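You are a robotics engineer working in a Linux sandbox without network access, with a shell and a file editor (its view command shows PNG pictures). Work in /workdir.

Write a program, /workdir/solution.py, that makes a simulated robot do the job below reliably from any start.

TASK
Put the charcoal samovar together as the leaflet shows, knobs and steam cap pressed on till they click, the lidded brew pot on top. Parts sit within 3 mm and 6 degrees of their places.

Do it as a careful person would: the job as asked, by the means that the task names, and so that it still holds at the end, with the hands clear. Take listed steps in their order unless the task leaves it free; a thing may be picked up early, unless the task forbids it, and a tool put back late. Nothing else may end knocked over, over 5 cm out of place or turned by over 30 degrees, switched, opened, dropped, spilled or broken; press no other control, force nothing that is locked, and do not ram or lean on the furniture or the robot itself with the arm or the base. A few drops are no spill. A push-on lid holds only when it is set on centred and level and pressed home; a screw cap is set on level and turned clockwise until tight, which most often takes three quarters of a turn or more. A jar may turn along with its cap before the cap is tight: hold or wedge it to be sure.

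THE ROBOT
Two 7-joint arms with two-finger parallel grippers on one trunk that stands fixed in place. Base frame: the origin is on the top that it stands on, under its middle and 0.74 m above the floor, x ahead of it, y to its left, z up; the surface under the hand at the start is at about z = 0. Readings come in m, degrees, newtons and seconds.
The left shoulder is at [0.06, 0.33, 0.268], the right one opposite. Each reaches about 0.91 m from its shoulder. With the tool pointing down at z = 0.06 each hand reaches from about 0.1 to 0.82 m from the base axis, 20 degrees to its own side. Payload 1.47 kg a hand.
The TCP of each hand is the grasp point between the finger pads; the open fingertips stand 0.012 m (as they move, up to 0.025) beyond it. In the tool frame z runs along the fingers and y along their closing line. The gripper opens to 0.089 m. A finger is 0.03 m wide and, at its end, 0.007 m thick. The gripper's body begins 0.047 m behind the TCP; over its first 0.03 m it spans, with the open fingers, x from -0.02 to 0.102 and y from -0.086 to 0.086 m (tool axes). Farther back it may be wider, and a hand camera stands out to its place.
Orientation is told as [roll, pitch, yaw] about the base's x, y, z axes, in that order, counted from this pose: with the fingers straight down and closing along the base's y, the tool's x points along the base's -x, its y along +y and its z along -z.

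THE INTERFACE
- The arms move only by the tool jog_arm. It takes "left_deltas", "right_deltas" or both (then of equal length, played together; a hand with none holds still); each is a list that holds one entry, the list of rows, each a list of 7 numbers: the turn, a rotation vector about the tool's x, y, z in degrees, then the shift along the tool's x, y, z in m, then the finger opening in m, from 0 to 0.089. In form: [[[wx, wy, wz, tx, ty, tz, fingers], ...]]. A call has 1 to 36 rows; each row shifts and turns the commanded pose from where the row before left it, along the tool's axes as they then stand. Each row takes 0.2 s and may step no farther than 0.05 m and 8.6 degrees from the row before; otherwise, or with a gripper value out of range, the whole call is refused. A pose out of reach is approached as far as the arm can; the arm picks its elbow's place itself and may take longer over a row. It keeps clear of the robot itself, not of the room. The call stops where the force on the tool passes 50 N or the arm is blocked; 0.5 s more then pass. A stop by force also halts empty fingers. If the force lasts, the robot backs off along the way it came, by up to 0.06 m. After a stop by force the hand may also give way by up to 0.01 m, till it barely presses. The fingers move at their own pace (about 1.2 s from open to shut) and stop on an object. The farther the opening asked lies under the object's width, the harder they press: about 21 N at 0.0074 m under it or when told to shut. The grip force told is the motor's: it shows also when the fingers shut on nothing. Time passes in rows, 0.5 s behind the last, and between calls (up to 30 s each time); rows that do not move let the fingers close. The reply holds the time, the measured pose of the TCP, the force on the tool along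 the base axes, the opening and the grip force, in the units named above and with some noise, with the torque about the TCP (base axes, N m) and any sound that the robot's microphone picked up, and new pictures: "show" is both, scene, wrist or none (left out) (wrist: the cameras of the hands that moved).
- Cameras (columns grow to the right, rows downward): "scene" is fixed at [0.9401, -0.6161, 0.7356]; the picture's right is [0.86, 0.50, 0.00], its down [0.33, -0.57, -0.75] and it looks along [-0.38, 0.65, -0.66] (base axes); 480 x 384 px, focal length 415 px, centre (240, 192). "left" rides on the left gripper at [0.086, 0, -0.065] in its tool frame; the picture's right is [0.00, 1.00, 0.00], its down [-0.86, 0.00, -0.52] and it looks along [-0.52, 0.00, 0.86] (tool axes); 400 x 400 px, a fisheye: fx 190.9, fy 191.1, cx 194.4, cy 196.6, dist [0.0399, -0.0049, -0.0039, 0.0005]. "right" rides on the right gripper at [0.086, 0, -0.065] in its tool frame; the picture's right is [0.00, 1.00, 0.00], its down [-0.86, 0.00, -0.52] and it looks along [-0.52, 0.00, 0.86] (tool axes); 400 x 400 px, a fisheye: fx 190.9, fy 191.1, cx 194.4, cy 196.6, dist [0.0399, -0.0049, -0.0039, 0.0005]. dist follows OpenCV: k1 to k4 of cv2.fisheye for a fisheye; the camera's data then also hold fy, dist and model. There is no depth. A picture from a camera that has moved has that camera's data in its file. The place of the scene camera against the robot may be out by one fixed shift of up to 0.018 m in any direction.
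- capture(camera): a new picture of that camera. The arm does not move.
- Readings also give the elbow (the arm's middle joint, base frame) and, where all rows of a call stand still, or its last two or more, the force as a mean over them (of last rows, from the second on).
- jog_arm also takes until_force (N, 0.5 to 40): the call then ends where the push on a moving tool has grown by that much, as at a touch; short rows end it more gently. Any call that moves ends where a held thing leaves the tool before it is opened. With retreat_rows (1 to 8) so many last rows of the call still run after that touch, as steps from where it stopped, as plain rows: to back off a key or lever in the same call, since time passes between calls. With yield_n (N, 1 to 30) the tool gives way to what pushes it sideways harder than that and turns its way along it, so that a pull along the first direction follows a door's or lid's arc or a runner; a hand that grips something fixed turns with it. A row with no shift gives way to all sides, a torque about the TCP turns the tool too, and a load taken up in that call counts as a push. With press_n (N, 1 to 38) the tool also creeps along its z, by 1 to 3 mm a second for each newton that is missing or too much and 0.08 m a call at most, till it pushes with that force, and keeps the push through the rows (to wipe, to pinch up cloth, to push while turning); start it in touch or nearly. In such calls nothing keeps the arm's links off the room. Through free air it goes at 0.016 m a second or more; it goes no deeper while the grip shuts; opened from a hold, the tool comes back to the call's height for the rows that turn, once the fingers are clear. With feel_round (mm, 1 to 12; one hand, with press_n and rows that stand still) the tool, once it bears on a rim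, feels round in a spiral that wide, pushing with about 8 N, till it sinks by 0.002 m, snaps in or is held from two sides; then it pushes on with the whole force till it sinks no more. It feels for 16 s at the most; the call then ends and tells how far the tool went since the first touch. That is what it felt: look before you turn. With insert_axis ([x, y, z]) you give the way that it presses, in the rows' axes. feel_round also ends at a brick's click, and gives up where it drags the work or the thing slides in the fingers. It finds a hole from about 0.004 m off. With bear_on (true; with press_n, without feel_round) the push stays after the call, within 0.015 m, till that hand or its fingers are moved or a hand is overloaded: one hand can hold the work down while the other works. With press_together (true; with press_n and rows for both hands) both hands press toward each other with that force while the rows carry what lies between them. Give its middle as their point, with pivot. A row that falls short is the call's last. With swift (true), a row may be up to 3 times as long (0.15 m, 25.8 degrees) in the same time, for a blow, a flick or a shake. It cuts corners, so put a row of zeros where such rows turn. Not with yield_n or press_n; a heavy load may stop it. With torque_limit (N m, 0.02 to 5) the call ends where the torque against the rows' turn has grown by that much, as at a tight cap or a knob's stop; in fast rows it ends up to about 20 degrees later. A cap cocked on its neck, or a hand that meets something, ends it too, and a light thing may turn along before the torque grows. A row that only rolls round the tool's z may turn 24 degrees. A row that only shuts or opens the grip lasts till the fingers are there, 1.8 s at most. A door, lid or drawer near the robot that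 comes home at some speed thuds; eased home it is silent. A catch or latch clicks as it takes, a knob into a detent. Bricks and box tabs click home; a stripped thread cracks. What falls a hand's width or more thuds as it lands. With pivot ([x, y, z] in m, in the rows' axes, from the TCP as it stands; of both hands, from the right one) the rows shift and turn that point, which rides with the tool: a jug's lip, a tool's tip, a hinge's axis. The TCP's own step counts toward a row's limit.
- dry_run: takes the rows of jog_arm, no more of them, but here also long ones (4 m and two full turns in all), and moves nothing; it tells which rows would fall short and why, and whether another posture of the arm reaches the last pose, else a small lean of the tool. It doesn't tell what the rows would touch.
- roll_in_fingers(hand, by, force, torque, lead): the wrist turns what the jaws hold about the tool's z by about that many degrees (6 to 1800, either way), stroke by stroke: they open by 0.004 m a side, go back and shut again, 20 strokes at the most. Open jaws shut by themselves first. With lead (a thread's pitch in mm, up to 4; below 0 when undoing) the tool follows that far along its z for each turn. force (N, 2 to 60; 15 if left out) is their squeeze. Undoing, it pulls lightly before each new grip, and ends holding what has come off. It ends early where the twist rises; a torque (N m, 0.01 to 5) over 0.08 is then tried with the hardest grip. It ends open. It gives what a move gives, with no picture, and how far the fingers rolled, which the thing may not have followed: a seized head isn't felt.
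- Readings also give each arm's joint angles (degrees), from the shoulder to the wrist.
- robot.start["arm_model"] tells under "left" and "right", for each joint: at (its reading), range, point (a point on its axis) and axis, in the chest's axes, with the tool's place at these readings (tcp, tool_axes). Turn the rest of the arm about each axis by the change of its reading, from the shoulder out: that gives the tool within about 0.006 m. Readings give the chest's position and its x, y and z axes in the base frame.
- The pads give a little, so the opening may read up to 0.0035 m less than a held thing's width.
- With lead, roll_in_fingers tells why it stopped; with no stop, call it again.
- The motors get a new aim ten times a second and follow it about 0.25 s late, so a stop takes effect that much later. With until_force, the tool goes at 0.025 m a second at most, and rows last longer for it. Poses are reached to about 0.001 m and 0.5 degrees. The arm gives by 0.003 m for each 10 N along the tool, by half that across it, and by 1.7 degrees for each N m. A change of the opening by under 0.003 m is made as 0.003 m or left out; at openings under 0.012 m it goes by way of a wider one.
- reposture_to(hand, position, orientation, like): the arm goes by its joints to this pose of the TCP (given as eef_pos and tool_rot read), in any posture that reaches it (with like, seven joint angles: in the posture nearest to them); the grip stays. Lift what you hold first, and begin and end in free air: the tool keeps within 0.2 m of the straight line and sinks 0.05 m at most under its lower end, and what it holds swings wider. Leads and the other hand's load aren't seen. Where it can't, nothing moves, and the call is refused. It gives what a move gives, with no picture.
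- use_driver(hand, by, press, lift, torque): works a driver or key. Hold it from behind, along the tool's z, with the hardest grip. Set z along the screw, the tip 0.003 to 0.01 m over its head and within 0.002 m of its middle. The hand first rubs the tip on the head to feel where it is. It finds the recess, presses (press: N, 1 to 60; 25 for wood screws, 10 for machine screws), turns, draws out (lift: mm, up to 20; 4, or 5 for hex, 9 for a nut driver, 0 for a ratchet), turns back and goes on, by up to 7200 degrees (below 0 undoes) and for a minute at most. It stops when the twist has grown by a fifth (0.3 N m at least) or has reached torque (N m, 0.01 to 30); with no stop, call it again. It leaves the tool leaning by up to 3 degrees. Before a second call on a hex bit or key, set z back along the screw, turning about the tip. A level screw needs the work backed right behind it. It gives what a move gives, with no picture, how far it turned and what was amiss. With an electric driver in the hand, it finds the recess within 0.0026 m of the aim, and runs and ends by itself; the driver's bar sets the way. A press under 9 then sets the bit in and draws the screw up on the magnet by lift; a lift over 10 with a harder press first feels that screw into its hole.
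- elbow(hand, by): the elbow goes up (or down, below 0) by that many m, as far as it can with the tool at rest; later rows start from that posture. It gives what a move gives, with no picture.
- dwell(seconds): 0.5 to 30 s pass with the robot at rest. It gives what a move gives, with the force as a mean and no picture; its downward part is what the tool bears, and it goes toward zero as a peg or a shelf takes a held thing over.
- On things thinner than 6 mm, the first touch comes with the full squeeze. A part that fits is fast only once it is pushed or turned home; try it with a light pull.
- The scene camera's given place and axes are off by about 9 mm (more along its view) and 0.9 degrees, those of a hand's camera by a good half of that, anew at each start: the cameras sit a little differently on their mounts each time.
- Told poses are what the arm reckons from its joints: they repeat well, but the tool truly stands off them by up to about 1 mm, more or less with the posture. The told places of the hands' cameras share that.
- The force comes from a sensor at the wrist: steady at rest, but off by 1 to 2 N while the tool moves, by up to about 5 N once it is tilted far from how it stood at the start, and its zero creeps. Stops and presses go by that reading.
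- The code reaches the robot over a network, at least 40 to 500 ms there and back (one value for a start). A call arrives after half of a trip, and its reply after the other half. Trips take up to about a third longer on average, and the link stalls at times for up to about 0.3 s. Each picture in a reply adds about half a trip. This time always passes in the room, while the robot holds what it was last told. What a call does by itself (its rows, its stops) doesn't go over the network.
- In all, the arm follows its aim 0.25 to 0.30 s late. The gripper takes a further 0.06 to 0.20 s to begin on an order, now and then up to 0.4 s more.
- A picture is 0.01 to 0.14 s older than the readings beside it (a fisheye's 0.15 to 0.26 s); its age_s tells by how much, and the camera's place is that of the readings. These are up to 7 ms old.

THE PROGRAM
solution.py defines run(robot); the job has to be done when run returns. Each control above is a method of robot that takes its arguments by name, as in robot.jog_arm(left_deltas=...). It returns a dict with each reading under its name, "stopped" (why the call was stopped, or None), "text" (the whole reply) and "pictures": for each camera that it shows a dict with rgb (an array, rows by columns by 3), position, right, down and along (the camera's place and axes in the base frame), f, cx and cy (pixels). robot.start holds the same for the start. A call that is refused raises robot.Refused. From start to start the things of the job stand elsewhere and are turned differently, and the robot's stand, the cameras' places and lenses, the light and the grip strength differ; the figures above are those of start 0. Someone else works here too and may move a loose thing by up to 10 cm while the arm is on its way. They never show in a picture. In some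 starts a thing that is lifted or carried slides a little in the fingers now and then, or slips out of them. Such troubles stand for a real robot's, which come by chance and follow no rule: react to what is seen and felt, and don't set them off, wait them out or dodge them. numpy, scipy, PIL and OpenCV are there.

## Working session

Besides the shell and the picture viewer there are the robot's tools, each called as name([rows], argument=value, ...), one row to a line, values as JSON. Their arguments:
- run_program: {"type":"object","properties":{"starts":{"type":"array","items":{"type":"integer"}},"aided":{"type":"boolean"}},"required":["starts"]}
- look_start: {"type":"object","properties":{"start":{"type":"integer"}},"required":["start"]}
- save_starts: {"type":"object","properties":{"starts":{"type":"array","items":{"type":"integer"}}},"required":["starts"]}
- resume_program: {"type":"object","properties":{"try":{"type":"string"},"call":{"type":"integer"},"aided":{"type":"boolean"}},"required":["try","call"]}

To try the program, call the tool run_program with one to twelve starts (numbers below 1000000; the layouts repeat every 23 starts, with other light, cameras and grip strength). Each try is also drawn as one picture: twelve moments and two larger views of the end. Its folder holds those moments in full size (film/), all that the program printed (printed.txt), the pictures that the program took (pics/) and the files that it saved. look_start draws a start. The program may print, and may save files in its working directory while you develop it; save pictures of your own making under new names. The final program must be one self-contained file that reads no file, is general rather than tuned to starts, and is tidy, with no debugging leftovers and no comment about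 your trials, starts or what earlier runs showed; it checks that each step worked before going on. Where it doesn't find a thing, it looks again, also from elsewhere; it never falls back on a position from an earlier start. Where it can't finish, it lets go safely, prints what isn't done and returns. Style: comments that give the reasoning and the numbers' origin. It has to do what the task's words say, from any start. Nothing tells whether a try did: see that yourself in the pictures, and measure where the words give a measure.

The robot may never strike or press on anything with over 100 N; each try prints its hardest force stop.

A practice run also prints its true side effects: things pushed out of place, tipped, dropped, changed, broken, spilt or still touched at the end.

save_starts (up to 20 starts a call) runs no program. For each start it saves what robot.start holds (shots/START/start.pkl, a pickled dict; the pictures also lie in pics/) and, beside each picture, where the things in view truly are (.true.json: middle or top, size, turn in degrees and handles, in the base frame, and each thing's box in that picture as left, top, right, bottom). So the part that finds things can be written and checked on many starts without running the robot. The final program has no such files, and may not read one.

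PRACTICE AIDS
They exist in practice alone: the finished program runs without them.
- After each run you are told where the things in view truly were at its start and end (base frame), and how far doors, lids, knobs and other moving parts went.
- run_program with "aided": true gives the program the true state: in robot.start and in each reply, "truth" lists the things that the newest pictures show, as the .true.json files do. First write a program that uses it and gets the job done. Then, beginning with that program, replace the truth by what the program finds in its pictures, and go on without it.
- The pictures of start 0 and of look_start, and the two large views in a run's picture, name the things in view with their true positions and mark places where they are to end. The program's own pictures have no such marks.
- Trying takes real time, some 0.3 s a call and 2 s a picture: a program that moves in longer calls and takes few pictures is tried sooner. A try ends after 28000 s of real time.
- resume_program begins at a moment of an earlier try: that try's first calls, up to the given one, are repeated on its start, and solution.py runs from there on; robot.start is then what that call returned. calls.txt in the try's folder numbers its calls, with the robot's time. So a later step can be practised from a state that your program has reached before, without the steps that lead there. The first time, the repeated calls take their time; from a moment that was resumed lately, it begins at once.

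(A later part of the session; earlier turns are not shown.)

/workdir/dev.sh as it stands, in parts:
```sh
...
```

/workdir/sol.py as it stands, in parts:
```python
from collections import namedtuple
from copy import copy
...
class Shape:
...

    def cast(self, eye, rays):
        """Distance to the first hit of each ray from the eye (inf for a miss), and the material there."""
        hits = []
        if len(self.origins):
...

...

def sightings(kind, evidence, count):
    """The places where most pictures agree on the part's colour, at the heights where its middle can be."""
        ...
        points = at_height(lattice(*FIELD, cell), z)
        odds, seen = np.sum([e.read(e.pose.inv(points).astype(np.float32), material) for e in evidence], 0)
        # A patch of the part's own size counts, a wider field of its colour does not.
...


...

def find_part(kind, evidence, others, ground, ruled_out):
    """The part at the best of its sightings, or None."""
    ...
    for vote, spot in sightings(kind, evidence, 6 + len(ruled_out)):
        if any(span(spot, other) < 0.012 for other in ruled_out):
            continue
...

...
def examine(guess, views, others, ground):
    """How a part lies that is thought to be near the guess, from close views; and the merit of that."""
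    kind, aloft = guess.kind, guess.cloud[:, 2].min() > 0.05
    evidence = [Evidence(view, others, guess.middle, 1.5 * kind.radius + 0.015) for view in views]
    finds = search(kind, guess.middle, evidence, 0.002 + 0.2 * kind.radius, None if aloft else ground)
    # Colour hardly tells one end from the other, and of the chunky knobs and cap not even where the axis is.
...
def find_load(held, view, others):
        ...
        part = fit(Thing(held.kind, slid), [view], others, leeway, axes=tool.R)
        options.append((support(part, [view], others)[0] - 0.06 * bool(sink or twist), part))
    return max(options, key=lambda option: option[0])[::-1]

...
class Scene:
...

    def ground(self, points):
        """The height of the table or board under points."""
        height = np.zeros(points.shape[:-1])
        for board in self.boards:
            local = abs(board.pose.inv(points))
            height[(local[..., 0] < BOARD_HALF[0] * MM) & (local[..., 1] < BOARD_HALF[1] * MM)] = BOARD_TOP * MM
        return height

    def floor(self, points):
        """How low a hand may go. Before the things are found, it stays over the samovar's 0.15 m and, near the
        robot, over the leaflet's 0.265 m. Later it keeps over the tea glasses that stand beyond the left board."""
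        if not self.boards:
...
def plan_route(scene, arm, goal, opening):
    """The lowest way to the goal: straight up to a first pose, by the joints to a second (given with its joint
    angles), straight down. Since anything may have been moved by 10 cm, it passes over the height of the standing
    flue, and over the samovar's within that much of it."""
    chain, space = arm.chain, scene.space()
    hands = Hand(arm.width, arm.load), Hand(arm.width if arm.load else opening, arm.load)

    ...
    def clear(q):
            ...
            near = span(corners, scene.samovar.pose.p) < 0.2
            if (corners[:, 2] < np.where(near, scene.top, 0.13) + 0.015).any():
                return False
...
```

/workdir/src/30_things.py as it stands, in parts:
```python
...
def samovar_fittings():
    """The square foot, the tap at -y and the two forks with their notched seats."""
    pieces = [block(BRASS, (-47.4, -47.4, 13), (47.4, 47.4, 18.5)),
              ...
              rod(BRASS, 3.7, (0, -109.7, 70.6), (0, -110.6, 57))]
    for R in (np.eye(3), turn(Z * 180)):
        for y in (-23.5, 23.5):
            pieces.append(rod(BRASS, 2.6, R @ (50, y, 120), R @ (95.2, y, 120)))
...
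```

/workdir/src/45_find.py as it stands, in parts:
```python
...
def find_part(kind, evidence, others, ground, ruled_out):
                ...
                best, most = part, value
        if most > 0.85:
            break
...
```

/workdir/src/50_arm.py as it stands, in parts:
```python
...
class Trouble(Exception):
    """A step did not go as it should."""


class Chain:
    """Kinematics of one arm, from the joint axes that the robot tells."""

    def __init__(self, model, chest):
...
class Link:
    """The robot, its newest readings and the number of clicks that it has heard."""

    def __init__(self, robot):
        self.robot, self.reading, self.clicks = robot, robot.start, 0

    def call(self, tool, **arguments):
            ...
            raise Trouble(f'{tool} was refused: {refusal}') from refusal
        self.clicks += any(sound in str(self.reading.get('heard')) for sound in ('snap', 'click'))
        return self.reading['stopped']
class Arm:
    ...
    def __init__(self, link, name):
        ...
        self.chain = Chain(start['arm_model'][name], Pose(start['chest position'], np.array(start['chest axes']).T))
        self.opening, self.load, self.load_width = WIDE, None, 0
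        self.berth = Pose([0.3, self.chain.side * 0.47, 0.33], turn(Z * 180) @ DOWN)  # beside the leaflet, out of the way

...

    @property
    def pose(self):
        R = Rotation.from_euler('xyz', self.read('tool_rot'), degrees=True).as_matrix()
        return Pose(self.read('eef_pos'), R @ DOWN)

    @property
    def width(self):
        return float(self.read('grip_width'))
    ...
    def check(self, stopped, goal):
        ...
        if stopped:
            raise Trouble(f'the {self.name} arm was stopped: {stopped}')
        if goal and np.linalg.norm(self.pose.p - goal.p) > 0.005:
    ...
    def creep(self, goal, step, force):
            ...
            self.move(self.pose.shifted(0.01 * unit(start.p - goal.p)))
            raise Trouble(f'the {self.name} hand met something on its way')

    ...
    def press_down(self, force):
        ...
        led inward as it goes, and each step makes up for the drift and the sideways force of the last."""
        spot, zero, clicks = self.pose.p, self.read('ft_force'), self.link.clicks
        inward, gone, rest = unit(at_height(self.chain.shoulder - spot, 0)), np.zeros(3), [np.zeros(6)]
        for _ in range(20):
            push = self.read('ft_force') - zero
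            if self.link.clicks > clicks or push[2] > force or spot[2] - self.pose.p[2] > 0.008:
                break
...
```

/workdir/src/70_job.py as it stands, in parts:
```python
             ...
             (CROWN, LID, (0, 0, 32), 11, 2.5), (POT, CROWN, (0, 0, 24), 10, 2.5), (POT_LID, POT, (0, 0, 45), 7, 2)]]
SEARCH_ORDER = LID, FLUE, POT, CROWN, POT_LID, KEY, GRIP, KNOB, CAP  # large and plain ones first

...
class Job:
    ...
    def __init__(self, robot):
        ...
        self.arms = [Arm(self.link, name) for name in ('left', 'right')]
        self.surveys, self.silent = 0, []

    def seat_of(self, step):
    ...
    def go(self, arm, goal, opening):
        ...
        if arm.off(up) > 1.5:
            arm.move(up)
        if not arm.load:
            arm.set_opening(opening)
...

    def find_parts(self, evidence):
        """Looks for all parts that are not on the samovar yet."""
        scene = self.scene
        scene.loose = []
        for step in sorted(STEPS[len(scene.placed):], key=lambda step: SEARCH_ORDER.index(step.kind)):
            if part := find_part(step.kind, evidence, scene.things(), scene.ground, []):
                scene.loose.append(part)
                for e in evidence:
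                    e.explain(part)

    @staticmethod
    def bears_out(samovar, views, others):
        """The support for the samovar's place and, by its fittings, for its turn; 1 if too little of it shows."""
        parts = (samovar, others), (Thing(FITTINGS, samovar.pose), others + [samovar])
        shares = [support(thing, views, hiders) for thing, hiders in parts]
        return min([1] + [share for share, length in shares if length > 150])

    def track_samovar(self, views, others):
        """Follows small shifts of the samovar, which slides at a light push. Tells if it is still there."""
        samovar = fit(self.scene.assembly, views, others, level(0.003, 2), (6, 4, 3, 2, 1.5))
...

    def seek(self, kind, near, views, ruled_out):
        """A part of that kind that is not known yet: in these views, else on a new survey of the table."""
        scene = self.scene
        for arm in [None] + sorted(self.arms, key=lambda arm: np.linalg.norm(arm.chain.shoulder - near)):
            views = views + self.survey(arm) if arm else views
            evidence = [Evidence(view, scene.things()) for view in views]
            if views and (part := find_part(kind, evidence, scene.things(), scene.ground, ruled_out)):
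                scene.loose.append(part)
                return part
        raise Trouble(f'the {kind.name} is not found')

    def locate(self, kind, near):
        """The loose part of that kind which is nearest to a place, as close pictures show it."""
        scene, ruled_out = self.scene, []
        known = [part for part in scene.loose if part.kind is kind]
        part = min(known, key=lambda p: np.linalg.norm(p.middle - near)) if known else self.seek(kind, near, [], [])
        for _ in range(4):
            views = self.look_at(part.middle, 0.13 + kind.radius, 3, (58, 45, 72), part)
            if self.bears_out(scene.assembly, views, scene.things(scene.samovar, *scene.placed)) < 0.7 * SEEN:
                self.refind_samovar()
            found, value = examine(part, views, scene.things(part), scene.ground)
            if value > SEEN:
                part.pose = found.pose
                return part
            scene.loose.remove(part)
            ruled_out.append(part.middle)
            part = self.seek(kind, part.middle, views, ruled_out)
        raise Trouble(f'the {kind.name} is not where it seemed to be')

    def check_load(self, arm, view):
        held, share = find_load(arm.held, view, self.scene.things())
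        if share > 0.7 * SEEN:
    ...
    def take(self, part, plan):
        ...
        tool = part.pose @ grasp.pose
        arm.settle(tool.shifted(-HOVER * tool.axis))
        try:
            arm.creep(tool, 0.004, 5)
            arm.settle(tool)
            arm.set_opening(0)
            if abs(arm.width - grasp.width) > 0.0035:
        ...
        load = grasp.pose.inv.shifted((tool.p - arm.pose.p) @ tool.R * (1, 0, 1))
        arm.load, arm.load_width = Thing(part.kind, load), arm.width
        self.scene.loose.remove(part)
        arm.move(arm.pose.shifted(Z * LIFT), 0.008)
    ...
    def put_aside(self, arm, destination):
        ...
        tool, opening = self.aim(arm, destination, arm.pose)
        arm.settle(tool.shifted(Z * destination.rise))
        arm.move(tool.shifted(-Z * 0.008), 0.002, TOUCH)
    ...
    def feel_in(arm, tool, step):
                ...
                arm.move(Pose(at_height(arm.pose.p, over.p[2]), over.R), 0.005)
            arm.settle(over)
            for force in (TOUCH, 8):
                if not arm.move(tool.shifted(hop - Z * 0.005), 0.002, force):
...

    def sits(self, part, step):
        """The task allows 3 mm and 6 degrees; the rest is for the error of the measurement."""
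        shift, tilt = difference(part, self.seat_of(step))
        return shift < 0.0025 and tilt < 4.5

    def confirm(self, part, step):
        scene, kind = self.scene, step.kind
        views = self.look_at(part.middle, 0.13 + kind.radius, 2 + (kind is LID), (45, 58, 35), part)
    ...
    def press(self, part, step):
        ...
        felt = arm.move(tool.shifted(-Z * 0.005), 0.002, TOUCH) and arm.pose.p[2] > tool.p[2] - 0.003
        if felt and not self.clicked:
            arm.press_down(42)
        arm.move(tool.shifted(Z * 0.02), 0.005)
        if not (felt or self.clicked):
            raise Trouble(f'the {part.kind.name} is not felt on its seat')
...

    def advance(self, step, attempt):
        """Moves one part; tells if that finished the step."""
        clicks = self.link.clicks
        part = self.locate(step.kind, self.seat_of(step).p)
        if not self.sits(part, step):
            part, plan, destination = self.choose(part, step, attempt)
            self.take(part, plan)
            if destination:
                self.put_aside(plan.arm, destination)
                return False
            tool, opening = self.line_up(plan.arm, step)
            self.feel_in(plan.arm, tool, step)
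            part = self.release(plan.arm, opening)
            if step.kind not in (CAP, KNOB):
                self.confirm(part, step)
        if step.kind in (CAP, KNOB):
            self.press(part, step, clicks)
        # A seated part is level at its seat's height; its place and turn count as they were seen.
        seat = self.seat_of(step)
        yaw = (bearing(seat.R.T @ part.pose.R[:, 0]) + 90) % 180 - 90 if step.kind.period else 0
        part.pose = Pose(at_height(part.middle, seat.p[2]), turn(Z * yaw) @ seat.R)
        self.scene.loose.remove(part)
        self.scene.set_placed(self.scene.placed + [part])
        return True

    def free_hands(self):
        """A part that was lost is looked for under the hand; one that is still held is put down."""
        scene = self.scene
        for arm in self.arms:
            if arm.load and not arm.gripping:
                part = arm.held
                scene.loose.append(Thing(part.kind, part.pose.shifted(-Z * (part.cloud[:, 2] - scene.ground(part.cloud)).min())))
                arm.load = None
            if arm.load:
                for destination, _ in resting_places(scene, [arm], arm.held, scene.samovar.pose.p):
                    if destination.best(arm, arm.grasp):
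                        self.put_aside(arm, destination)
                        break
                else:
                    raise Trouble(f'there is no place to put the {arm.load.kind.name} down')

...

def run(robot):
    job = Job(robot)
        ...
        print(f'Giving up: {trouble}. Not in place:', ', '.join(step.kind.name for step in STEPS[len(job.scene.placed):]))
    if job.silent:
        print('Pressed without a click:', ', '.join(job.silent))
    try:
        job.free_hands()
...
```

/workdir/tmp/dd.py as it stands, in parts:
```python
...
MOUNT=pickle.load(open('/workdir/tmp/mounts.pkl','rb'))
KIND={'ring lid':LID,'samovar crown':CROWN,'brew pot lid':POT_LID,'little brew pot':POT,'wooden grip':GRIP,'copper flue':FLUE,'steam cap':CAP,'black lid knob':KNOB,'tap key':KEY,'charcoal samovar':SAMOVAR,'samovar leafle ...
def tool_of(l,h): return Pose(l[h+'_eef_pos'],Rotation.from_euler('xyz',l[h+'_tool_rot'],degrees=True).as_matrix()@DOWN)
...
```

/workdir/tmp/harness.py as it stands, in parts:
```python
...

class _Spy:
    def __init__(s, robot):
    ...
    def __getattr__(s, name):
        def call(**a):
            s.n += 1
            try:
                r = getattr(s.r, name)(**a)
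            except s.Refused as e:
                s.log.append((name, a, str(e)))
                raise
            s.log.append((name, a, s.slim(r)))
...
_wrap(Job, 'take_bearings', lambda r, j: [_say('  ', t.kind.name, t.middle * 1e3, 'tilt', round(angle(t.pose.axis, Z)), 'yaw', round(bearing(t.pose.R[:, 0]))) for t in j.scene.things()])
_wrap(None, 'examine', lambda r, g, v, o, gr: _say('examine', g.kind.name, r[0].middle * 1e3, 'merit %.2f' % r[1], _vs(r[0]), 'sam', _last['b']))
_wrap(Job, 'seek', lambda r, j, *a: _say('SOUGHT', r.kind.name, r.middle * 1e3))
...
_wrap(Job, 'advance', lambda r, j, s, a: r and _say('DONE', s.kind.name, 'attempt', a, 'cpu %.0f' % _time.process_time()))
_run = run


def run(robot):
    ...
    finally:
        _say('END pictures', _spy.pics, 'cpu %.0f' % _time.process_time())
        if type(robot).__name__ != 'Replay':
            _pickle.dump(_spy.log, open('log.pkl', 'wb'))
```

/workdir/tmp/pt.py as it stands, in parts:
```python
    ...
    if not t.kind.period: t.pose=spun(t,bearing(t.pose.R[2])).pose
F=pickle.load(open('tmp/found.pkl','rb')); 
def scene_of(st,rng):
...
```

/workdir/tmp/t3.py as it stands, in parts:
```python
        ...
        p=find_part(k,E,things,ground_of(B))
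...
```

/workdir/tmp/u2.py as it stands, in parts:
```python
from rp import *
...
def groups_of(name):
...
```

```bash
cd /workdir && python3 - <<'E'
import sys; sys.path.insert(0,'tmp')
from ed import *
f='50_arm.py'
sub(f,'"""The robot, its newest readings and the number of clicks that it has heard."""','"""The robot, its newest readings, and whether it has heard a click."""')
sub(f,"self.robot, self.reading, self.clicks = robot, robot.start, 0","self.robot, self.reading, self.clicked = robot, robot.start, False")
sub(f,"self.clicks += any(","self.clicked |= any(")
sub(f,"        spot, zero, clicks = self.pose.p, self.read('ft_force'), self.link.clicks\n","        spot, zero = self.pose.p, self.read('ft_force')\n")
sub(f,"self.link.clicks > clicks or","self.link.clicked or")
sub(f,'''    """A step did not go as it should."""
''','''    """A step did not go as it should."""


class Surprise(Trouble):
    """The things do not lie as they are believed to."""
''')
sub(f,"raise Trouble(f'the {self.name} hand met something on its way')","raise Surprise(f'the {self.name} hand met something on its way')")
sub(f,"raise Trouble(f'the {self.name} arm was stopped: {stopped}')","raise Surprise(f'the {self.name} arm was stopped: {stopped}')")
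sub(f,"        self.opening, self.load, self.load_width = WIDE, None, 0\n","        self.opening, self.load, self.load_width, self.taken_at = WIDE, None, 0, None\n")

f='55_scene.py'
between(f,"    def ground(self, points):","    def floor",'''    def ground(self, points):
        """The height of the table or board under points; or of the ring lid, on which a small part can come to lie."""
        height = np.zeros(points.shape[:-1])
        for board in self.boards:
            local = abs(board.pose.inv(points))
            height[(local[..., 0] < BOARD_HALF[0] * MM) & (local[..., 1] < BOARD_HALF[1] * MM)] = BOARD_TOP * MM
        for lid in (part for part in self.placed if part.kind is LID):
            height[span(points, lid.pose.p) < 0.045] = lid.pose.p[2] + 0.014
        return height

''')

f='45_find.py'
between(f,"def sightings(","        odds, seen = np.sum",'''def sightings(kind, evidence, ground, count):
    """The places where most pictures agree on the part's colour, at the heights where its middle can be."""
    cell, found = 0.004, []
    material = np.bincount(kind.dots[1], kind.dots[2].sum(0)).argmax()
    standing = kind.high[2] - kind.middle[2]
    for height in {round(min(kind.high[1], standing), 2), round(standing, 2)}:
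        points = at_height(lattice(*FIELD, cell), height)
        points[..., 2] += ground(points)
''')
between(f,"def find_part(","        if any(span",'''def find_part(kind, evidence, others, ground, ruled_out=(), least=0.3):
    """The part at the best of its sightings, or None."""
    best, most = None, least
    for vote, spot in sightings(kind, evidence, ground, 6 + len(ruled_out)):
''')
sub(f,"""        options.append((support(part, [view], others)[0] - 0.06 * bool(sink or twist), part))
""","""        share, length = support(part, [view], others)
        options.append((share - 1.3 / np.sqrt(length + 1) * bool(sink or twist), part))
""")

f='60_plan.py'
sub(f,"""    angles), straight down. Since anything may have been moved by 10 cm, it passes over the height of the standing
    flue, and over the samovar's within that much of it.\"\"\"
    chain, space = arm.chain, scene.space()
""","""    angles), straight down. Since anything may have been moved by 10 cm, it passes over the height of the tallest
    loose part, and over the samovar's within that much of it.\"\"\"
    chain, space = arm.chain, scene.space()
    tallest = max([0.065] + [top for part in scene.loose if (top := part.cloud[:, 2].max()) < 0.14])
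""")
sub(f,"np.where(near, scene.top, 0.13)","np.where(near, scene.top, tallest)")

f='70_job.py'
between(f,"    def find_parts(self, evidence):","    @staticmethod\n    def bears_out",'''    def find_parts(self, evidence):
        """Looks for all parts that are not accounted for."""
        scene = self.scene
        missing = Counter(step.kind for step in STEPS) - Counter(part.kind for part in scene.placed + scene.loose)
        for kind in sorted(missing.elements(), key=SEARCH_ORDER.index):
            if part := find_part(kind, evidence, scene.things(), scene.ground):
                scene.loose.append(part)
                for e in evidence:
                    e.explain(part)

    def review(self):
        """Finds the samovar anew, and all that lies on the table."""
        scene = self.scene
        scene.loose = [part for part in scene.loose if part.aloft]
        views = [view for arm in self.arms for view in self.survey(arm)]
        self.refind_samovar()
        self.find_parts([Evidence(view, scene.things()) for view in views])

''')
sub('10_geometry.py',"from collections import namedtuple","from collections import Counter, namedtuple")
sub('30_things.py',"""    def cast(self, eye, rays):
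        \"\"\"Distance to the first hit of each ray (inf for a miss), and the material there.\"\"\"
        distance, material = np.full""","""    @property
    def aloft(self):
        return self.cloud[:, 2].min() > 0.05

    def cast(self, eye, rays):
        \"\"\"Distance to the first hit of each ray (inf for a miss), and the material there.\"\"\"
        distance, material = np.full""")
sub('45_find.py',"    kind, aloft = guess.kind, guess.cloud[:, 2].min() > 0.05\n","    kind = guess.kind\n")
sub('45_find.py',"None if aloft else ground","None if guess.aloft else ground")
between(f,"    def seek(","    def check_load",'''    def seek(self, kind, near, views, ruled_out):
        """A part of that kind that is not known yet: in these views, else on a new survey of the nearer half of the
        table, else of both. Till all is seen, a doubtful find does not count."""
        scene = self.scene
        arms = sorted(self.arms, key=lambda arm: np.linalg.norm(arm.chain.shoulder - near))
        for arm, least in zip([None] + arms, (0.6, 0.55, 0.3)):
            views = views + self.survey(arm) if arm else views
            evidence = [Evidence(view, scene.things()) for view in views]
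            if views and (part := find_part(kind, evidence, scene.things(), scene.ground, ruled_out, least)):
                scene.loose.append(part)
                return part
        raise Trouble(f'the {kind.name} is not found')

    def locate(self, kind, near):
        """The loose part of that kind which is nearest to a place, as close pictures show it."""
        scene, ruled_out = self.scene, []
        known = [part for part in scene.loose if part.kind is kind]
        part = min(known, key=lambda p: np.linalg.norm(p.middle - near)) if known else self.seek(kind, near, [], [])
        while True:
            views = self.look_at(part.middle, 0.13 + kind.radius, 3, (58, 45, 72), part)
            found, value = examine(part, views, scene.things(part), scene.ground)
            if value > SEEN:
                part.pose = found.pose
                return part
            scene.loose.remove(part)
            ruled_out.append(part.middle)
            if len(ruled_out) > 3:
                raise Surprise(f'the {kind.name} is not where it seemed to be')
            part = self.seek(kind, part.middle, views, ruled_out)

''')
sub(f,"""        arm.settle(tool.shifted(-HOVER * tool.axis))
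        try:
            arm.creep(tool, 0.004, 5)
            arm.settle(tool)
""","""        arm.settle(tool.shifted(-HOVER * tool.axis), 1.5)
        try:
            arm.creep(tool, 0.005, 5)
            arm.settle(tool, 0.7)
""")
sub(f,"        arm.load, arm.load_width = Thing(part.kind, load), arm.width\n","        arm.load, arm.load_width, arm.taken_at = Thing(part.kind, load), arm.width, arm.pose\n")
sub(f,"arm.settle(tool.shifted(Z * destination.rise))","arm.settle(tool.shifted(Z * destination.rise), 1.5)")
sub(f,"            arm.settle(over)\n","            arm.settle(over, 0.4)\n")
sub(f,"            arm.move(up)\n","            arm.move(up, 0.015 if arm.load else 0.03)\n")
between(f,"    def sits(self","    def confirm",'''    def sits(self, part, step):
        """The task allows 3 mm and 6 degrees; the rest is for the error of the measurement. A part that is still to be
        pressed home only has to be on its pin."""
        shift, tilt = difference(part, self.seat_of(step))
        return shift < 0.005 and tilt < 20 if step.kind in PRESSED else shift < 0.0025 and tilt < 4.5

''')
sub(f,"SEARCH_ORDER =","PRESSED = CAP, KNOB\nSEARCH_ORDER =")
s=open('src/'+f).read().replace('not self.clicked','not self.link.clicked').replace('or self.clicked','or self.link.clicked'); open('src/'+f,'w').write(s)
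between(f,"    def advance(self","def run(robot)",'''    def advance(self, step, attempt):
        """Moves one part, and gives it if it has come to its place."""
        part = self.locate(step.kind, self.seat_of(step).p)
        if not self.sits(part, step):
            part, plan, destination = self.choose(part, step, attempt)
            self.take(part, plan)
            if destination:
                return self.put_aside(plan.arm, destination)
            tool, opening = self.line_up(plan.arm, step)
            self.feel_in(plan.arm, tool, step)
            part = self.release(plan.arm, opening)
            if step.kind not in PRESSED:
                self.confirm(part, step)
        if step.kind in PRESSED and not self.link.clicked:
            self.press(part, step)
        return part

    def free_hands(self):
        """A part that was lost is looked for under the hand. One that is still held is put down on a board, or failing
        that where it was taken."""
        scene = self.scene
        for arm in self.arms:
            if arm.load and not arm.gripping:
                part, seat, arm.load = arm.held, self.seat_of(STEPS[len(scene.placed)]), None
                fallen = part.pose.shifted(-Z * (part.cloud[:, 2] - scene.ground(part.cloud)).min())
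                scene.loose.append(Thing(part.kind, seat if span(part.middle, seat.p) < 0.015 else fallen))
            if arm.load:
                places = resting_places(scene, [arm], arm.held, scene.samovar.pose.p)
                if destination := next((place for place, _ in places if place.best(arm, arm.grasp)), None):
                    self.put_aside(arm, destination)
                else:
                    self.travel(arm, arm.taken_at.shifted(Z * LIFT))
                    arm.move(arm.taken_at, 0.002, TOUCH)
                    self.release(arm, min(arm.load_width + 0.01, WIDE))

    def do(self, step):
        """After a surprise, and after every third other trouble, the whole table is looked over."""
        scene, doubts = self.scene, 0
        self.link.clicked = False
        for attempt in range(12):
            try:
                self.free_hands()
                if doubts >= 3:
                    doubts = 0
                    self.review()
                if part := self.advance(step, attempt):
                    break
            except Trouble as trouble:
                print(f'Trying again: {trouble}.')
                doubts += 3 if isinstance(trouble, Surprise) else 1
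        else:
            raise Trouble(f'the {step.kind.name} could not be put in its place')
        if step.kind in PRESSED and not self.link.clicked:
            print(f'The {step.kind.name} was pressed hard, but no click was heard.')
        # A seated part is level at its seat's height; its place and turn count as they were seen.
        seat = self.seat_of(step)
        yaw = (bearing(seat.R.T @ part.pose.R[:, 0]) + 90) % 180 - 90 if step.kind.period else 0
        part.pose = Pose(at_height(part.middle, seat.p[2]), turn(Z * yaw) @ seat.R)
        scene.loose.remove(part)
        scene.set_placed(scene.placed + [part])


''')
sub(f,"""    if job.silent:
        print('Pressed without a click:', ', '.join(job.silent))
""","")
sub(f,"        self.surveys, self.silent = 0, []\n","        self.surveys = 0\n")
E
./build.sh
cat > tmp/t3b.py <<'E'
"""survey finder on the dataset: values of true and of false finds"""
from dd import *
import sol,time
MOUNT.update(pickle.load(open('tmp/mounts2.pkl','rb'))); F=pickle.load(open('tmp/found.pkl','rb')); KN={k.name:k for k in KIND.values()}
last={}
_m=sol.merit
good={};bad={}
for st in map(int,sys.argv[1:]) if sys.argv[1:] else runs():
    if st in (1,15): continue
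    S=load(st); C=cams_of(st); V=views_of(S,C,'survey'); T=truth_of(S,'survey')
    sc=Scene(); sc.samovar=Thing(SAMOVAR,tpose(T['charcoal samovar'][0])); sc.leaflet=Thing(LEAFLET,Pose(*F[st][1][1:])); sc.boards=[Thing(BOARD,Pose(*f[1:])) for f in F[st][2:4]]
    sc.fixtures=find_fixtures(sc.boards,V,sc.things()); E=[Evidence(v,sc.things()) for v in V]; line=str(st)
    def value(p):
        near=[e for e in E if e.view.shows(e.view.project(p.middle))]
        vote=max([v for v,s in sightings(p.kind,E,sc.ground,8) if span(s,p.middle)<p.kind.radius+.01]+[0]); return merit(p,near,sc.things())+.5*vote
    for k in (LID,FLUE,POT,CROWN,POT_LID,KEY,GRIP,GRIP,KNOB,KNOB,CAP):
        p=find_part(k,E,sc.things(),sc.ground)
        if p is None: line+=f' | {k.name} NONE'; continue
        u=min([u for n in T if KIND.get(n) is k for u in T[n]],key=lambda u:np.linalg.norm(u['centre']-p.middle))
        tl=angle(p.pose.axis,Z); tl=abs(tl-90) if k is GRIP else min(tl,180-tl) if k.reversible else tl
        line+=f" | {k.name[-5:]} {np.linalg.norm(u['centre']-p.middle)*1e3:.0f} {value(p):.2f}"+(f" t{tl:.0f}/{u['tilt']}" if abs(tl-u['tilt'])>20 else '')
        [e.explain(p) for e in E]; sc.loose.append(p)
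    line+='\n    false:'
    for k in SEARCH_ORDER:
        p=find_part(k,E,sc.things(),sc.ground,least=.2)
        if p: line+=f' {k.name} {value(p):.2f} {p.middle[:2]}'
    print(line,flush=True)
E
(./py tmp/t3b.py 0 2 3 5 7 > tmp/o1.txt & ./py tmp/t3b.py 8 13 16 19 21 > tmp/o2.txt; wait); cat tmp/o1.txt tmp/o2.txt
```

```text
0 | g lid 1 1.02 | flue 1 1.08 | w pot 1 1.05 | crown 1 0.95 | t lid 2 1.17 | p key 1 0.97 |  grip 1 1.15 |  grip 1 1.13 |  knob 2 1.26 |  knob 2 1.20 | m cap 3 0.98
    false: brew pot 0.22 [ 0.71 -0.55] crown 0.27 [ 0.61 -0.58] pot lid 0.35 [ 0.75 -0.55] tap key 0.48 [0.52 0.02] wooden grip 0.40 [0.46 0.26] lid knob 0.50 [0.46 0.26] steam cap 0.92 [0.53 0.02]
2 | g lid 2 1.08 | flue 1 1.18 | w pot 1 1.10 | crown 2 1.00 | t lid 1 1.05 | p key 3 1.00 |  grip 2 1.20 |  grip 2 1.16 |  knob 2 1.25 |  knob 2 1.24 | m cap 1 1.14
    false: ring lid 0.39 [ 0.8  -0.57] flue 0.30 [ 0.35 -0.54] brew pot 0.38 [ 0.58 -0.64] crown 0.57 [ 0.47 -0.53] pot lid 0.23 [ 0.75 -0.54] tap key 0.34 [0.56 0.09] wooden grip 0.43 [ 0.54 -0.52] lid knob 0.43 [0.39 0.4 ] steam cap 0.86 [0.53 0.01]
3 | g lid 1 1.06 | flue 1 1.11 | w pot 2 0.94 | crown 1 1.00 | t lid 1 1.21 | p key 2 1.06 |  grip 2 1.19 |  grip 2 1.15 |  knob 2 1.03 t175/0 |  knob 2 1.06 t171/0 | m cap 3 1.02 t14/180
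    false: brew pot 0.69 [0.42 0.5 ] crown 0.25 [0.5 0.3] pot lid 0.73 [0.41 0.5 ] tap key 0.61 [ 0.57 -0.06] wooden grip 0.36 [0.5  0.29] lid knob 0.64 [ 0.64 -0.  ] steam cap 0.87 [0.61 0.01]
5 | g lid 1 0.97 | flue 1 1.15 | w pot 2 1.03 | crown 1 0.88 | t lid 1 1.19 | p key 1 1.04 |  grip 1 1.22 |  grip 1 1.14 |  knob 1 1.14 |  knob 2 1.26 | m cap 1 1.18
    false: ring lid 0.36 [ 0.78 -0.57] flue 0.38 [ 0.73 -0.6 ] crown 0.35 [ 0.5  -0.54] tap key 0.37 [0.59 0.04] wooden grip 0.46 [ 0.55 -0.53] lid knob 0.72 [ 0.45 -0.17] steam cap 0.82 [0.62 0.11]
7 | g lid 2 0.97 | flue 1 0.98 | w pot 0 1.01 | crown 2 0.87 | t lid 2 1.18 | p key 2 0.80 |  grip 1 1.02 t2/81 |  grip 2 1.06 t2/154 |  knob 3 1.22 |  knob 2 1.16 | m cap 1 1.18
    false: brew pot 0.55 [0.42 0.5 ] pot lid 0.61 [0.43 0.5 ] tap key 0.31 [0.53 0.01] wooden grip 0.44 [0.38 0.33] lid knob 0.58 [ 0.55 -0.  ] steam cap 0.76 [ 0.58 -0.05]
8 | g lid 1 1.01 | flue 1 1.11 | w pot 1 1.01 | crown 11 0.80 t152/0 | t lid 1 1.10 | p key 1 0.99 |  grip 1 1.17 |  grip 2 1.02 t23/78 |  knob 2 1.21 |  knob 1 1.21 | m cap 2 1.11
    false: ring lid 0.31 [ 0.62 -0.58] flue 0.25 [ 0.79 -0.63] brew pot 0.13 [ 0.76 -0.56] crown 0.32 [ 0.61 -0.58] pot lid 0.27 [ 0.75 -0.56] tap key 0.42 [0.46 0.35] wooden grip 0.45 [0.45 0.21] lid knob 0.55 [ 0.7  -0.58] steam cap 0.86 [ 0.65 -0.03]
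13 | g lid 2 1.00 | flue 2 1.19 | w pot 1 1.03 | crown 1 0.98 | t lid 1 1.17 | p key 4 1.00 |  grip 3 1.12 |  grip 4 0.98 |  knob 3 1.19 |  knob 4 1.22 | m cap 4 1.15
    false: brew pot 0.65 [0.42 0.5 ] pot lid 0.61 [0.41 0.5 ] tap key 0.29 [0.61 0.02] wooden grip 0.42 [0.5  0.29] lid knob 0.47 [0.51 0.29] steam cap 0.70 [0.61 0.02]
16 | g lid 1 0.97 | flue 1 1.15 | w pot 3 0.93 | crown 2 0.68 | t lid 2 1.09 | p key 2 1.00 |  grip 1 1.15 |  grip 1 1.07 |  knob 2 1.22 |  knob 1 1.06 | m cap 2 1.11
    false: brew pot 0.60 [0.42 0.45] crown 0.22 [ 0.54 -0.07] pot lid 0.59 [0.41 0.45] tap key 0.49 [ 0.54 -0.06] wooden grip 0.29 [0.45 0.12] lid knob 0.68 [ 0.37 -0.44] steam cap 0.74 [ 0.52 -0.05]
19 | g lid 1 1.08 | flue 2 0.98 | w pot 1 1.08 | crown 1 0.95 | t lid 1 1.21 | p key 1 1.03 |  grip 1 1.17 |  grip 1 1.15 |  knob 0 1.18 |  knob 2 1.24 | m cap 2 1.02
    false: ring lid 0.36 [ 0.8  -0.58] flue 0.29 [ 0.36 -0.53] brew pot 0.42 [ 0.57 -0.64] crown 0.32 [ 0.79 -0.57] tap key 0.37 [0.56 0.  ] wooden grip 0.46 [ 0.54 -0.53] lid knob 0.51 [0.44 0.22] steam cap 1.01 [ 0.56 -0.  ]
21 | g lid 1 1.07 | flue 1 0.90 | w pot 1 1.05 | crown 2 0.95 | t lid 1 1.22 | p key 1 0.95 |  grip 1 1.01 |  grip 1 1.05 |  knob 1 1.01 t177/0 |  knob 2 1.18 | m cap 3 1.03
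    false: brew pot 0.65 [0.42 0.5 ] pot lid 0.70 [0.41 0.5 ] tap key 0.35 [ 0.52 -0.01] wooden grip 0.30 [ 0.36 -0.35] lid knob 0.47 [ 0.46 -0.01] steam cap 0.95 [ 0.52 -0.01]
```

```bash
cd /workdir && cat > tmp/u5.py <<'E'
from dd import *
MOUNT.update(pickle.load(open('tmp/mounts2.pkl','rb')))
ims=[]
for st in (0,19,2,21):
    S=load(st); C=cams_of(st); V=[View(r['pictures'][h],C[h],tool_of(l,h),l[h+'_grip_width']) for t,h,r,l in S]
    sam=Thing(SAMOVAR,tpose(truth_of(S,'cal','right')['charcoal samovar'][0])); sam=fit(sam,views_of(S,C,'cal'),[],level(.002,2))
    L=[]
    for v in V:
        for sx,sy in product((1,-1),repeat=2):
            c=sam.pose([sx*.038,sy*.038,.007]); d=c-v.pose.p; px=v.project(c)
            if v.shows(px) and v.depth(unit(d)[None],[sam])[0]>np.linalg.norm(d)-.005: L.append((np.linalg.norm(d),v,c))
    for _,v,c in sorted(L,key=lambda l:l[0])[:4]: ims.append(draw(v,[sam],c,.035,300))
sheet(ims,4,'tmp/a.png')
E
./py tmp/u5.py
```

```text
(no output)
```

View /workdir/tmp/a.png

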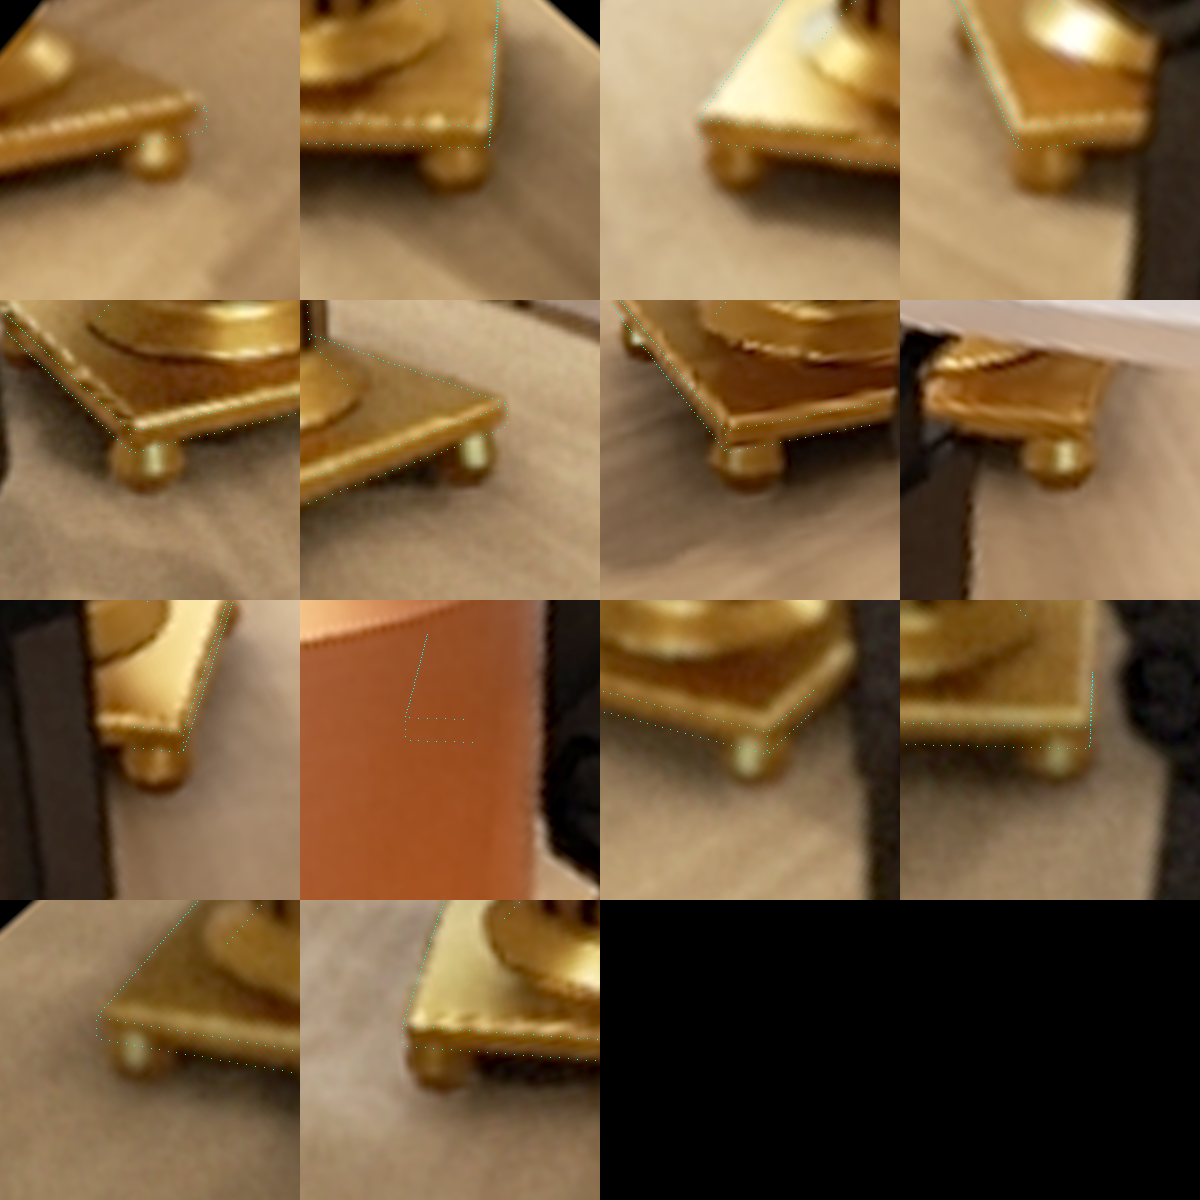

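```bash
cd /workdir && cat > tmp/u6.py <<'E'
from dd import *
MOUNT.update(pickle.load(open('tmp/mounts2.pkl','rb')))
G=[]
for st in (0,19,2,21,3,5):
    S=load(st); C=cams_of(st); V=[View(r['pictures'][h],C[h],tool_of(l,h),l[h+'_grip_width']) for t,h,r,l in S]
    sam=Thing(SAMOVAR,tpose(truth_of(S,'cal','right')['charcoal samovar'][0])); sam=fit(sam,views_of(S,C,'cal'),[],level(.002,2))
    G.append((sam,sorted([v for v in V if v.shows(v.project(sam.pose.p))],key=lambda v:v.pose.p[2]/span(v.pose.p,sam.pose.p)*np.linalg.norm(v.pose.p-sam.pose.p))[:8]))
def kind(x):
    a,r0,r1,z1,z2,r2=x
    return Kind('k',[Lathe(BRASS,[(0,0),(r0,0),(r1,z1),(r1,z2),(r2,13),(0,13)],(sx*a,sy*a,0)) for sx,sy in product((1,-1),repeat=2)],2)
def score(x):
    k=kind(x); return np.mean([support(Thing(k,s.pose),V,[s])[0] for s,V in G])
x=np.array([38,5,8,4,9,5.5]); best=score(x); print(best)
for s in (1,.5,.3):
    for i in range(6):
        for sg in (1,-1):
            while True:
                y=x.copy(); y[i]+=sg*s
                if not(0<y[3]<y[4]<13): break
                v=score(y)
                if v>best+.001: x,best=y,v
                else: break
    print(x,best)
E
./py tmp/u6.py
```

```text
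0.36054202652481965
[40.   5.   8.   4.   9.   6.5] 0.6012013467944067
[40.   5.5  8.   4.   9.5  6.5] 0.614987065071435
[40.   5.5  8.   4.   9.5  6.5] 0.614987065071435
```

```bash
cd /workdir && python3 - <<'E'
import sys; sys.path.insert(0,'tmp')
from ed import *
sub('30_things.py','''    """The square foot, the tap at -y and the two forks with their notched seats."""''','''    """The square plate on its four feet, the tap at -y and the two forks with their notched seats."""''')
sub('30_things.py',"""    for R in (np.eye(3), turn(Z * 180)):
""","""    pieces += [Lathe(BRASS, [(0, 0), (5.5, 0), (8, 4), (8, 9.5), (6.5, 13), (0, 13)], (x, y, 0))
               for x, y in product((-40, 40), repeat=2)]
    for R in (np.eye(3), turn(Z * 180)):
""")
sub('70_job.py',"(0.6, 0.55, 0.3)","(0.8, 0.75, 0.4)")
sub('45_find.py',"least=0.3):\n    \"\"\"The part at the best of its sightings, or None.\"\"\"","least=0.4):\n    \"\"\"The part at the best of its sightings, or None. A true find is worth about 1, a false one up to 0.7.\"\"\"")
sub('45_find.py',"if most > 0.85:","if most > 0.95:")
E
./build.sh; (./py tmp/t3b.py 0 2 3 5 7 > tmp/o1.txt & ./py tmp/t3b.py 8 13 16 19 21 > tmp/o2.txt; wait); cat tmp/o1.txt tmp/o2.txt
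python3 - <<'E'
s=open('/workdir/tmp/harness.py').read()
s=s.replace("""            s.n += 1
            try:
                r = getattr(s.r, name)(**a)
""","""            s.n += 1
            t0 = _time.time()
            try:
                r = getattr(s.r, name)(**a)
                _real.setdefault(name, np.zeros(3))[:] += 1, _time.time() - t0, (r.get('t') or s.t) - s.t
""")
s=s.replace("class _Spy:","_real = {}\n_RESUME = None\n\n\nclass _Spy:")
s=s.replace("_say('END pictures', _spy.pics,","_say('END', _real, 'pictures', _spy.pics,")
s=s.replace(", 'merit %.2f' % r[1], _vs(r[0]), 'sam', _last['b']))",", 'merit %.2f' % r[1], _vs(r[0])))")
s=s.replace("_run = run\n","""_wrap(Job, 'review', lambda r, j: [_say('   REVIEW', t.kind.name, t.middle * 1e3, 'tilt', round(angle(t.pose.axis, Z))) for t in j.scene.loose])
_wrap(Job, 'put_aside', lambda r, j, a, d: _say('  put aside', j.scene.loose[-1].middle * 1e3, 'tilt', round(angle(j.scene.loose[-1].pose.axis, Z))))
_wrap(Arm, 'press_down', lambda r, a, f: [_say('     press', np.array(x[a.name + '_eef_pos']) * 1e3, np.array(x[a.name + '_ft_force']), x['stopped'] or '') for x in (l[2] for l in _spy.log[_last['p']:])])
_wrap(Arm, 'move', lambda r, *a, **k: _last.update(p=len(_spy.log) - 1))
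_KINDS = {k.name: k for k in (*_KIND.values(), FIXTURES)}
_pack = lambda t: (t.kind.name, t.pose.p, t.pose.R)
_unpack = lambda d: Thing(_KINDS[d[0]], Pose(*d[1:]))
_marks = {}
_advance, _bearings, _do = Job.advance, Job.take_bearings, Job.do


def _adv(j, step, attempt):
    s = j.scene
    _marks[_spy.n] = dict(fixed=[_pack(t) for t in (s.samovar, s.leaflet, s.fixtures, *s.boards)], loose=[_pack(t) for t in s.loose], placed=[_pack(t) for t in s.placed],
                          arms=[(a.camera.mount.p, a.camera.mount.R, a.opening) for a in j.arms], surveys=j.surveys)
    _say('-- step', len(s.placed), step.kind.name, 'attempt', attempt)
    return _advance(j, step, attempt)


def _restore(j):
    m, s = _pickle.load(open(_RESUME[0], 'rb'))[_RESUME[1]], j.scene
    s.samovar, s.leaflet, s.fixtures, *s.boards = map(_unpack, m['fixed'])
    s.loose = list(map(_unpack, m['loose']))
    s.set_placed(list(map(_unpack, m['placed'])))
    j.surveys, _spy.n = m['surveys'], _RESUME[1]
    for a, (p, R, o) in zip(j.arms, m['arms']):
        a.camera.mount, a.opening = Pose(p, R), o


Job.advance = _adv
Job.do = lambda j, step: _do(j, step) if step is STEPS[len(j.scene.placed)] else None
Job.take_bearings = lambda j: _restore(j) if _RESUME else _bearings(j)
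_run = run
""")
s=s.replace("            _pickle.dump(_spy.log, open('log.pkl', 'wb'))","            _pickle.dump(_spy.log, open('log.pkl', 'wb'))\n            _pickle.dump(_marks, open('marks.pkl', 'wb'))")
open('/workdir/tmp/harness.py','w').write(s)
E
./dev.sh; ./py -c "import solution"
```

```text
0 | g lid 1 1.02 | flue 1 1.08 | w pot 1 1.05 | crown 1 0.95 | t lid 2 1.17 | p key 1 0.97 |  grip 1 1.15 |  grip 1 1.13 |  knob 2 1.26 |  knob 2 1.20 | m cap 3 0.98
    false: brew pot 0.22 [ 0.71 -0.55] crown 0.27 [ 0.61 -0.58] pot lid 0.35 [ 0.75 -0.55] tap key 0.31 [ 0.62 -0.57] wooden grip 0.40 [0.46 0.26] lid knob 0.50 [0.5  0.05] steam cap 0.78 [ 0.45 -0.23]
2 | g lid 2 1.08 | flue 1 1.18 | w pot 1 1.10 | crown 2 1.00 | t lid 1 1.05 | p key 3 1.00 |  grip 2 1.20 |  grip 2 1.16 |  knob 2 1.25 |  knob 2 1.24 | m cap 1 1.14
    false: ring lid 0.39 [ 0.8  -0.57] flue 0.30 [ 0.35 -0.54] brew pot 0.38 [ 0.58 -0.64] crown 0.57 [ 0.47 -0.53] pot lid 0.23 [ 0.75 -0.54] tap key 0.33 [ 0.45 -0.52] wooden grip 0.43 [ 0.54 -0.52] lid knob 0.43 [0.39 0.4 ] steam cap 0.43 [0.56 0.08]
3 | g lid 1 1.06 | flue 1 1.11 | w pot 2 0.94 | crown 1 1.00 | t lid 1 1.21 | p key 2 1.06 |  grip 2 1.19 |  grip 2 1.15 |  knob 2 1.03 t175/0 |  knob 2 1.06 t171/0 | m cap 3 1.02 t14/180
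    false: brew pot 0.69 [0.42 0.5 ] crown 0.25 [0.5 0.3] pot lid 0.73 [0.41 0.5 ] tap key 0.41 [ 0.58 -0.07] wooden grip 0.36 [0.5  0.29] lid knob 0.65 [ 0.64 -0.  ] steam cap 0.74 [ 0.45 -0.24]
5 | g lid 1 0.97 | flue 1 1.15 | w pot 2 1.03 | crown 1 0.88 | t lid 1 1.19 | p key 1 1.04 |  grip 1 1.22 |  grip 1 1.14 |  knob 1 1.14 |  knob 2 1.26 | m cap 1 1.18
    false: ring lid 0.36 [ 0.78 -0.57] flue 0.38 [ 0.73 -0.6 ] crown 0.35 [ 0.5  -0.54] tap key 0.33 [ 0.44 -0.53] wooden grip 0.46 [ 0.55 -0.53] lid knob 0.72 [ 0.45 -0.17] steam cap 0.47 [ 0.44 -0.52]
7 | g lid 2 0.97 | flue 1 0.98 | w pot 0 1.01 | crown 2 0.87 | t lid 2 1.18 | p key 2 0.80 |  grip 1 1.02 t2/81 |  grip 2 1.06 t2/154 |  knob 3 1.22 |  knob 2 1.16 | m cap 1 1.18
    false: brew pot 0.55 [0.42 0.5 ] pot lid 0.61 [0.43 0.5 ] tap key 0.27 [ 0.55 -0.02] wooden grip 0.44 [0.38 0.33] lid knob 0.60 [ 0.55 -0.  ] steam cap 0.36 [ 0.53 -0.01]
8 | g lid 1 1.01 | flue 1 1.11 | w pot 1 1.01 | crown 11 0.80 t152/0 | t lid 1 1.10 | p key 1 0.99 |  grip 1 1.17 |  grip 2 1.02 t23/78 |  knob 2 1.21 |  knob 1 1.21 | m cap 2 1.11
    false: ring lid 0.31 [ 0.62 -0.58] flue 0.25 [ 0.79 -0.63] brew pot 0.13 [ 0.76 -0.56] crown 0.32 [ 0.61 -0.58] pot lid 0.27 [ 0.75 -0.56] tap key 0.57 [0.44 0.38] wooden grip 0.49 [ 0.53 -0.58] lid knob 0.55 [ 0.7  -0.58] steam cap 0.45 [0.45 0.21]
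13 | g lid 2 1.00 | flue 2 1.19 | w pot 1 1.03 | crown 1 0.98 | t lid 1 1.17 | p key 4 1.00 |  grip 3 1.12 |  grip 4 0.98 |  knob 3 1.19 |  knob 4 1.22 | m cap 4 1.15
    false: brew pot 0.65 [0.42 0.5 ] pot lid 0.61 [0.41 0.5 ] tap key 0.29 [0.51 0.26] wooden grip 0.42 [0.5  0.29] lid knob 0.47 [0.51 0.29] steam cap 0.30 [ 0.45 -0.24]
16 | g lid 1 0.97 | flue 1 1.15 | w pot 3 0.93 | crown 2 0.68 | t lid 2 1.09 | p key 2 1.00 |  grip 1 1.15 |  grip 1 1.07 |  knob 2 1.22 |  knob 1 1.06 | m cap 2 1.11
    false: brew pot 0.60 [0.42 0.45] crown 0.20 [ 0.54 -0.07] pot lid 0.59 [0.41 0.45] tap key 0.43 [ 0.54 -0.05] wooden grip 0.30 [ 0.31 -0.46] lid knob 0.68 [ 0.37 -0.44] steam cap 0.67 [ 0.52 -0.05]
19 | g lid 1 1.08 | flue 2 0.98 | w pot 1 1.08 | crown 1 0.95 | t lid 1 1.21 | p key 1 1.03 |  grip 1 1.17 |  grip 1 1.15 |  knob 0 1.18 |  knob 2 1.24 | m cap 2 1.02
    false: ring lid 0.36 [ 0.8  -0.58] flue 0.29 [ 0.36 -0.53] brew pot 0.42 [ 0.57 -0.64] crown 0.32 [ 0.79 -0.57] tap key 0.31 [ 0.74 -0.33] wooden grip 0.46 [ 0.54 -0.53] lid knob 0.51 [0.44 0.22] steam cap 0.30 [ 0.74 -0.33]
21 | g lid 1 1.07 | flue 1 0.90 | w pot 1 1.05 | crown 2 0.95 | t lid 1 1.22 | p key 1 0.95 |  grip 1 1.01 |  grip 1 1.05 |  knob 1 1.01 t177/0 |  knob 2 1.18 | m cap 3 1.03
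    false: brew pot 0.65 [0.42 0.5 ] pot lid 0.70 [0.41 0.5 ] tap key 0.31 [0.47 0.11] wooden grip 0.30 [ 0.36 -0.35] lid knob 0.47 [ 0.5 -0. ] steam cap 0.33 [0.47 0.1 ]
```

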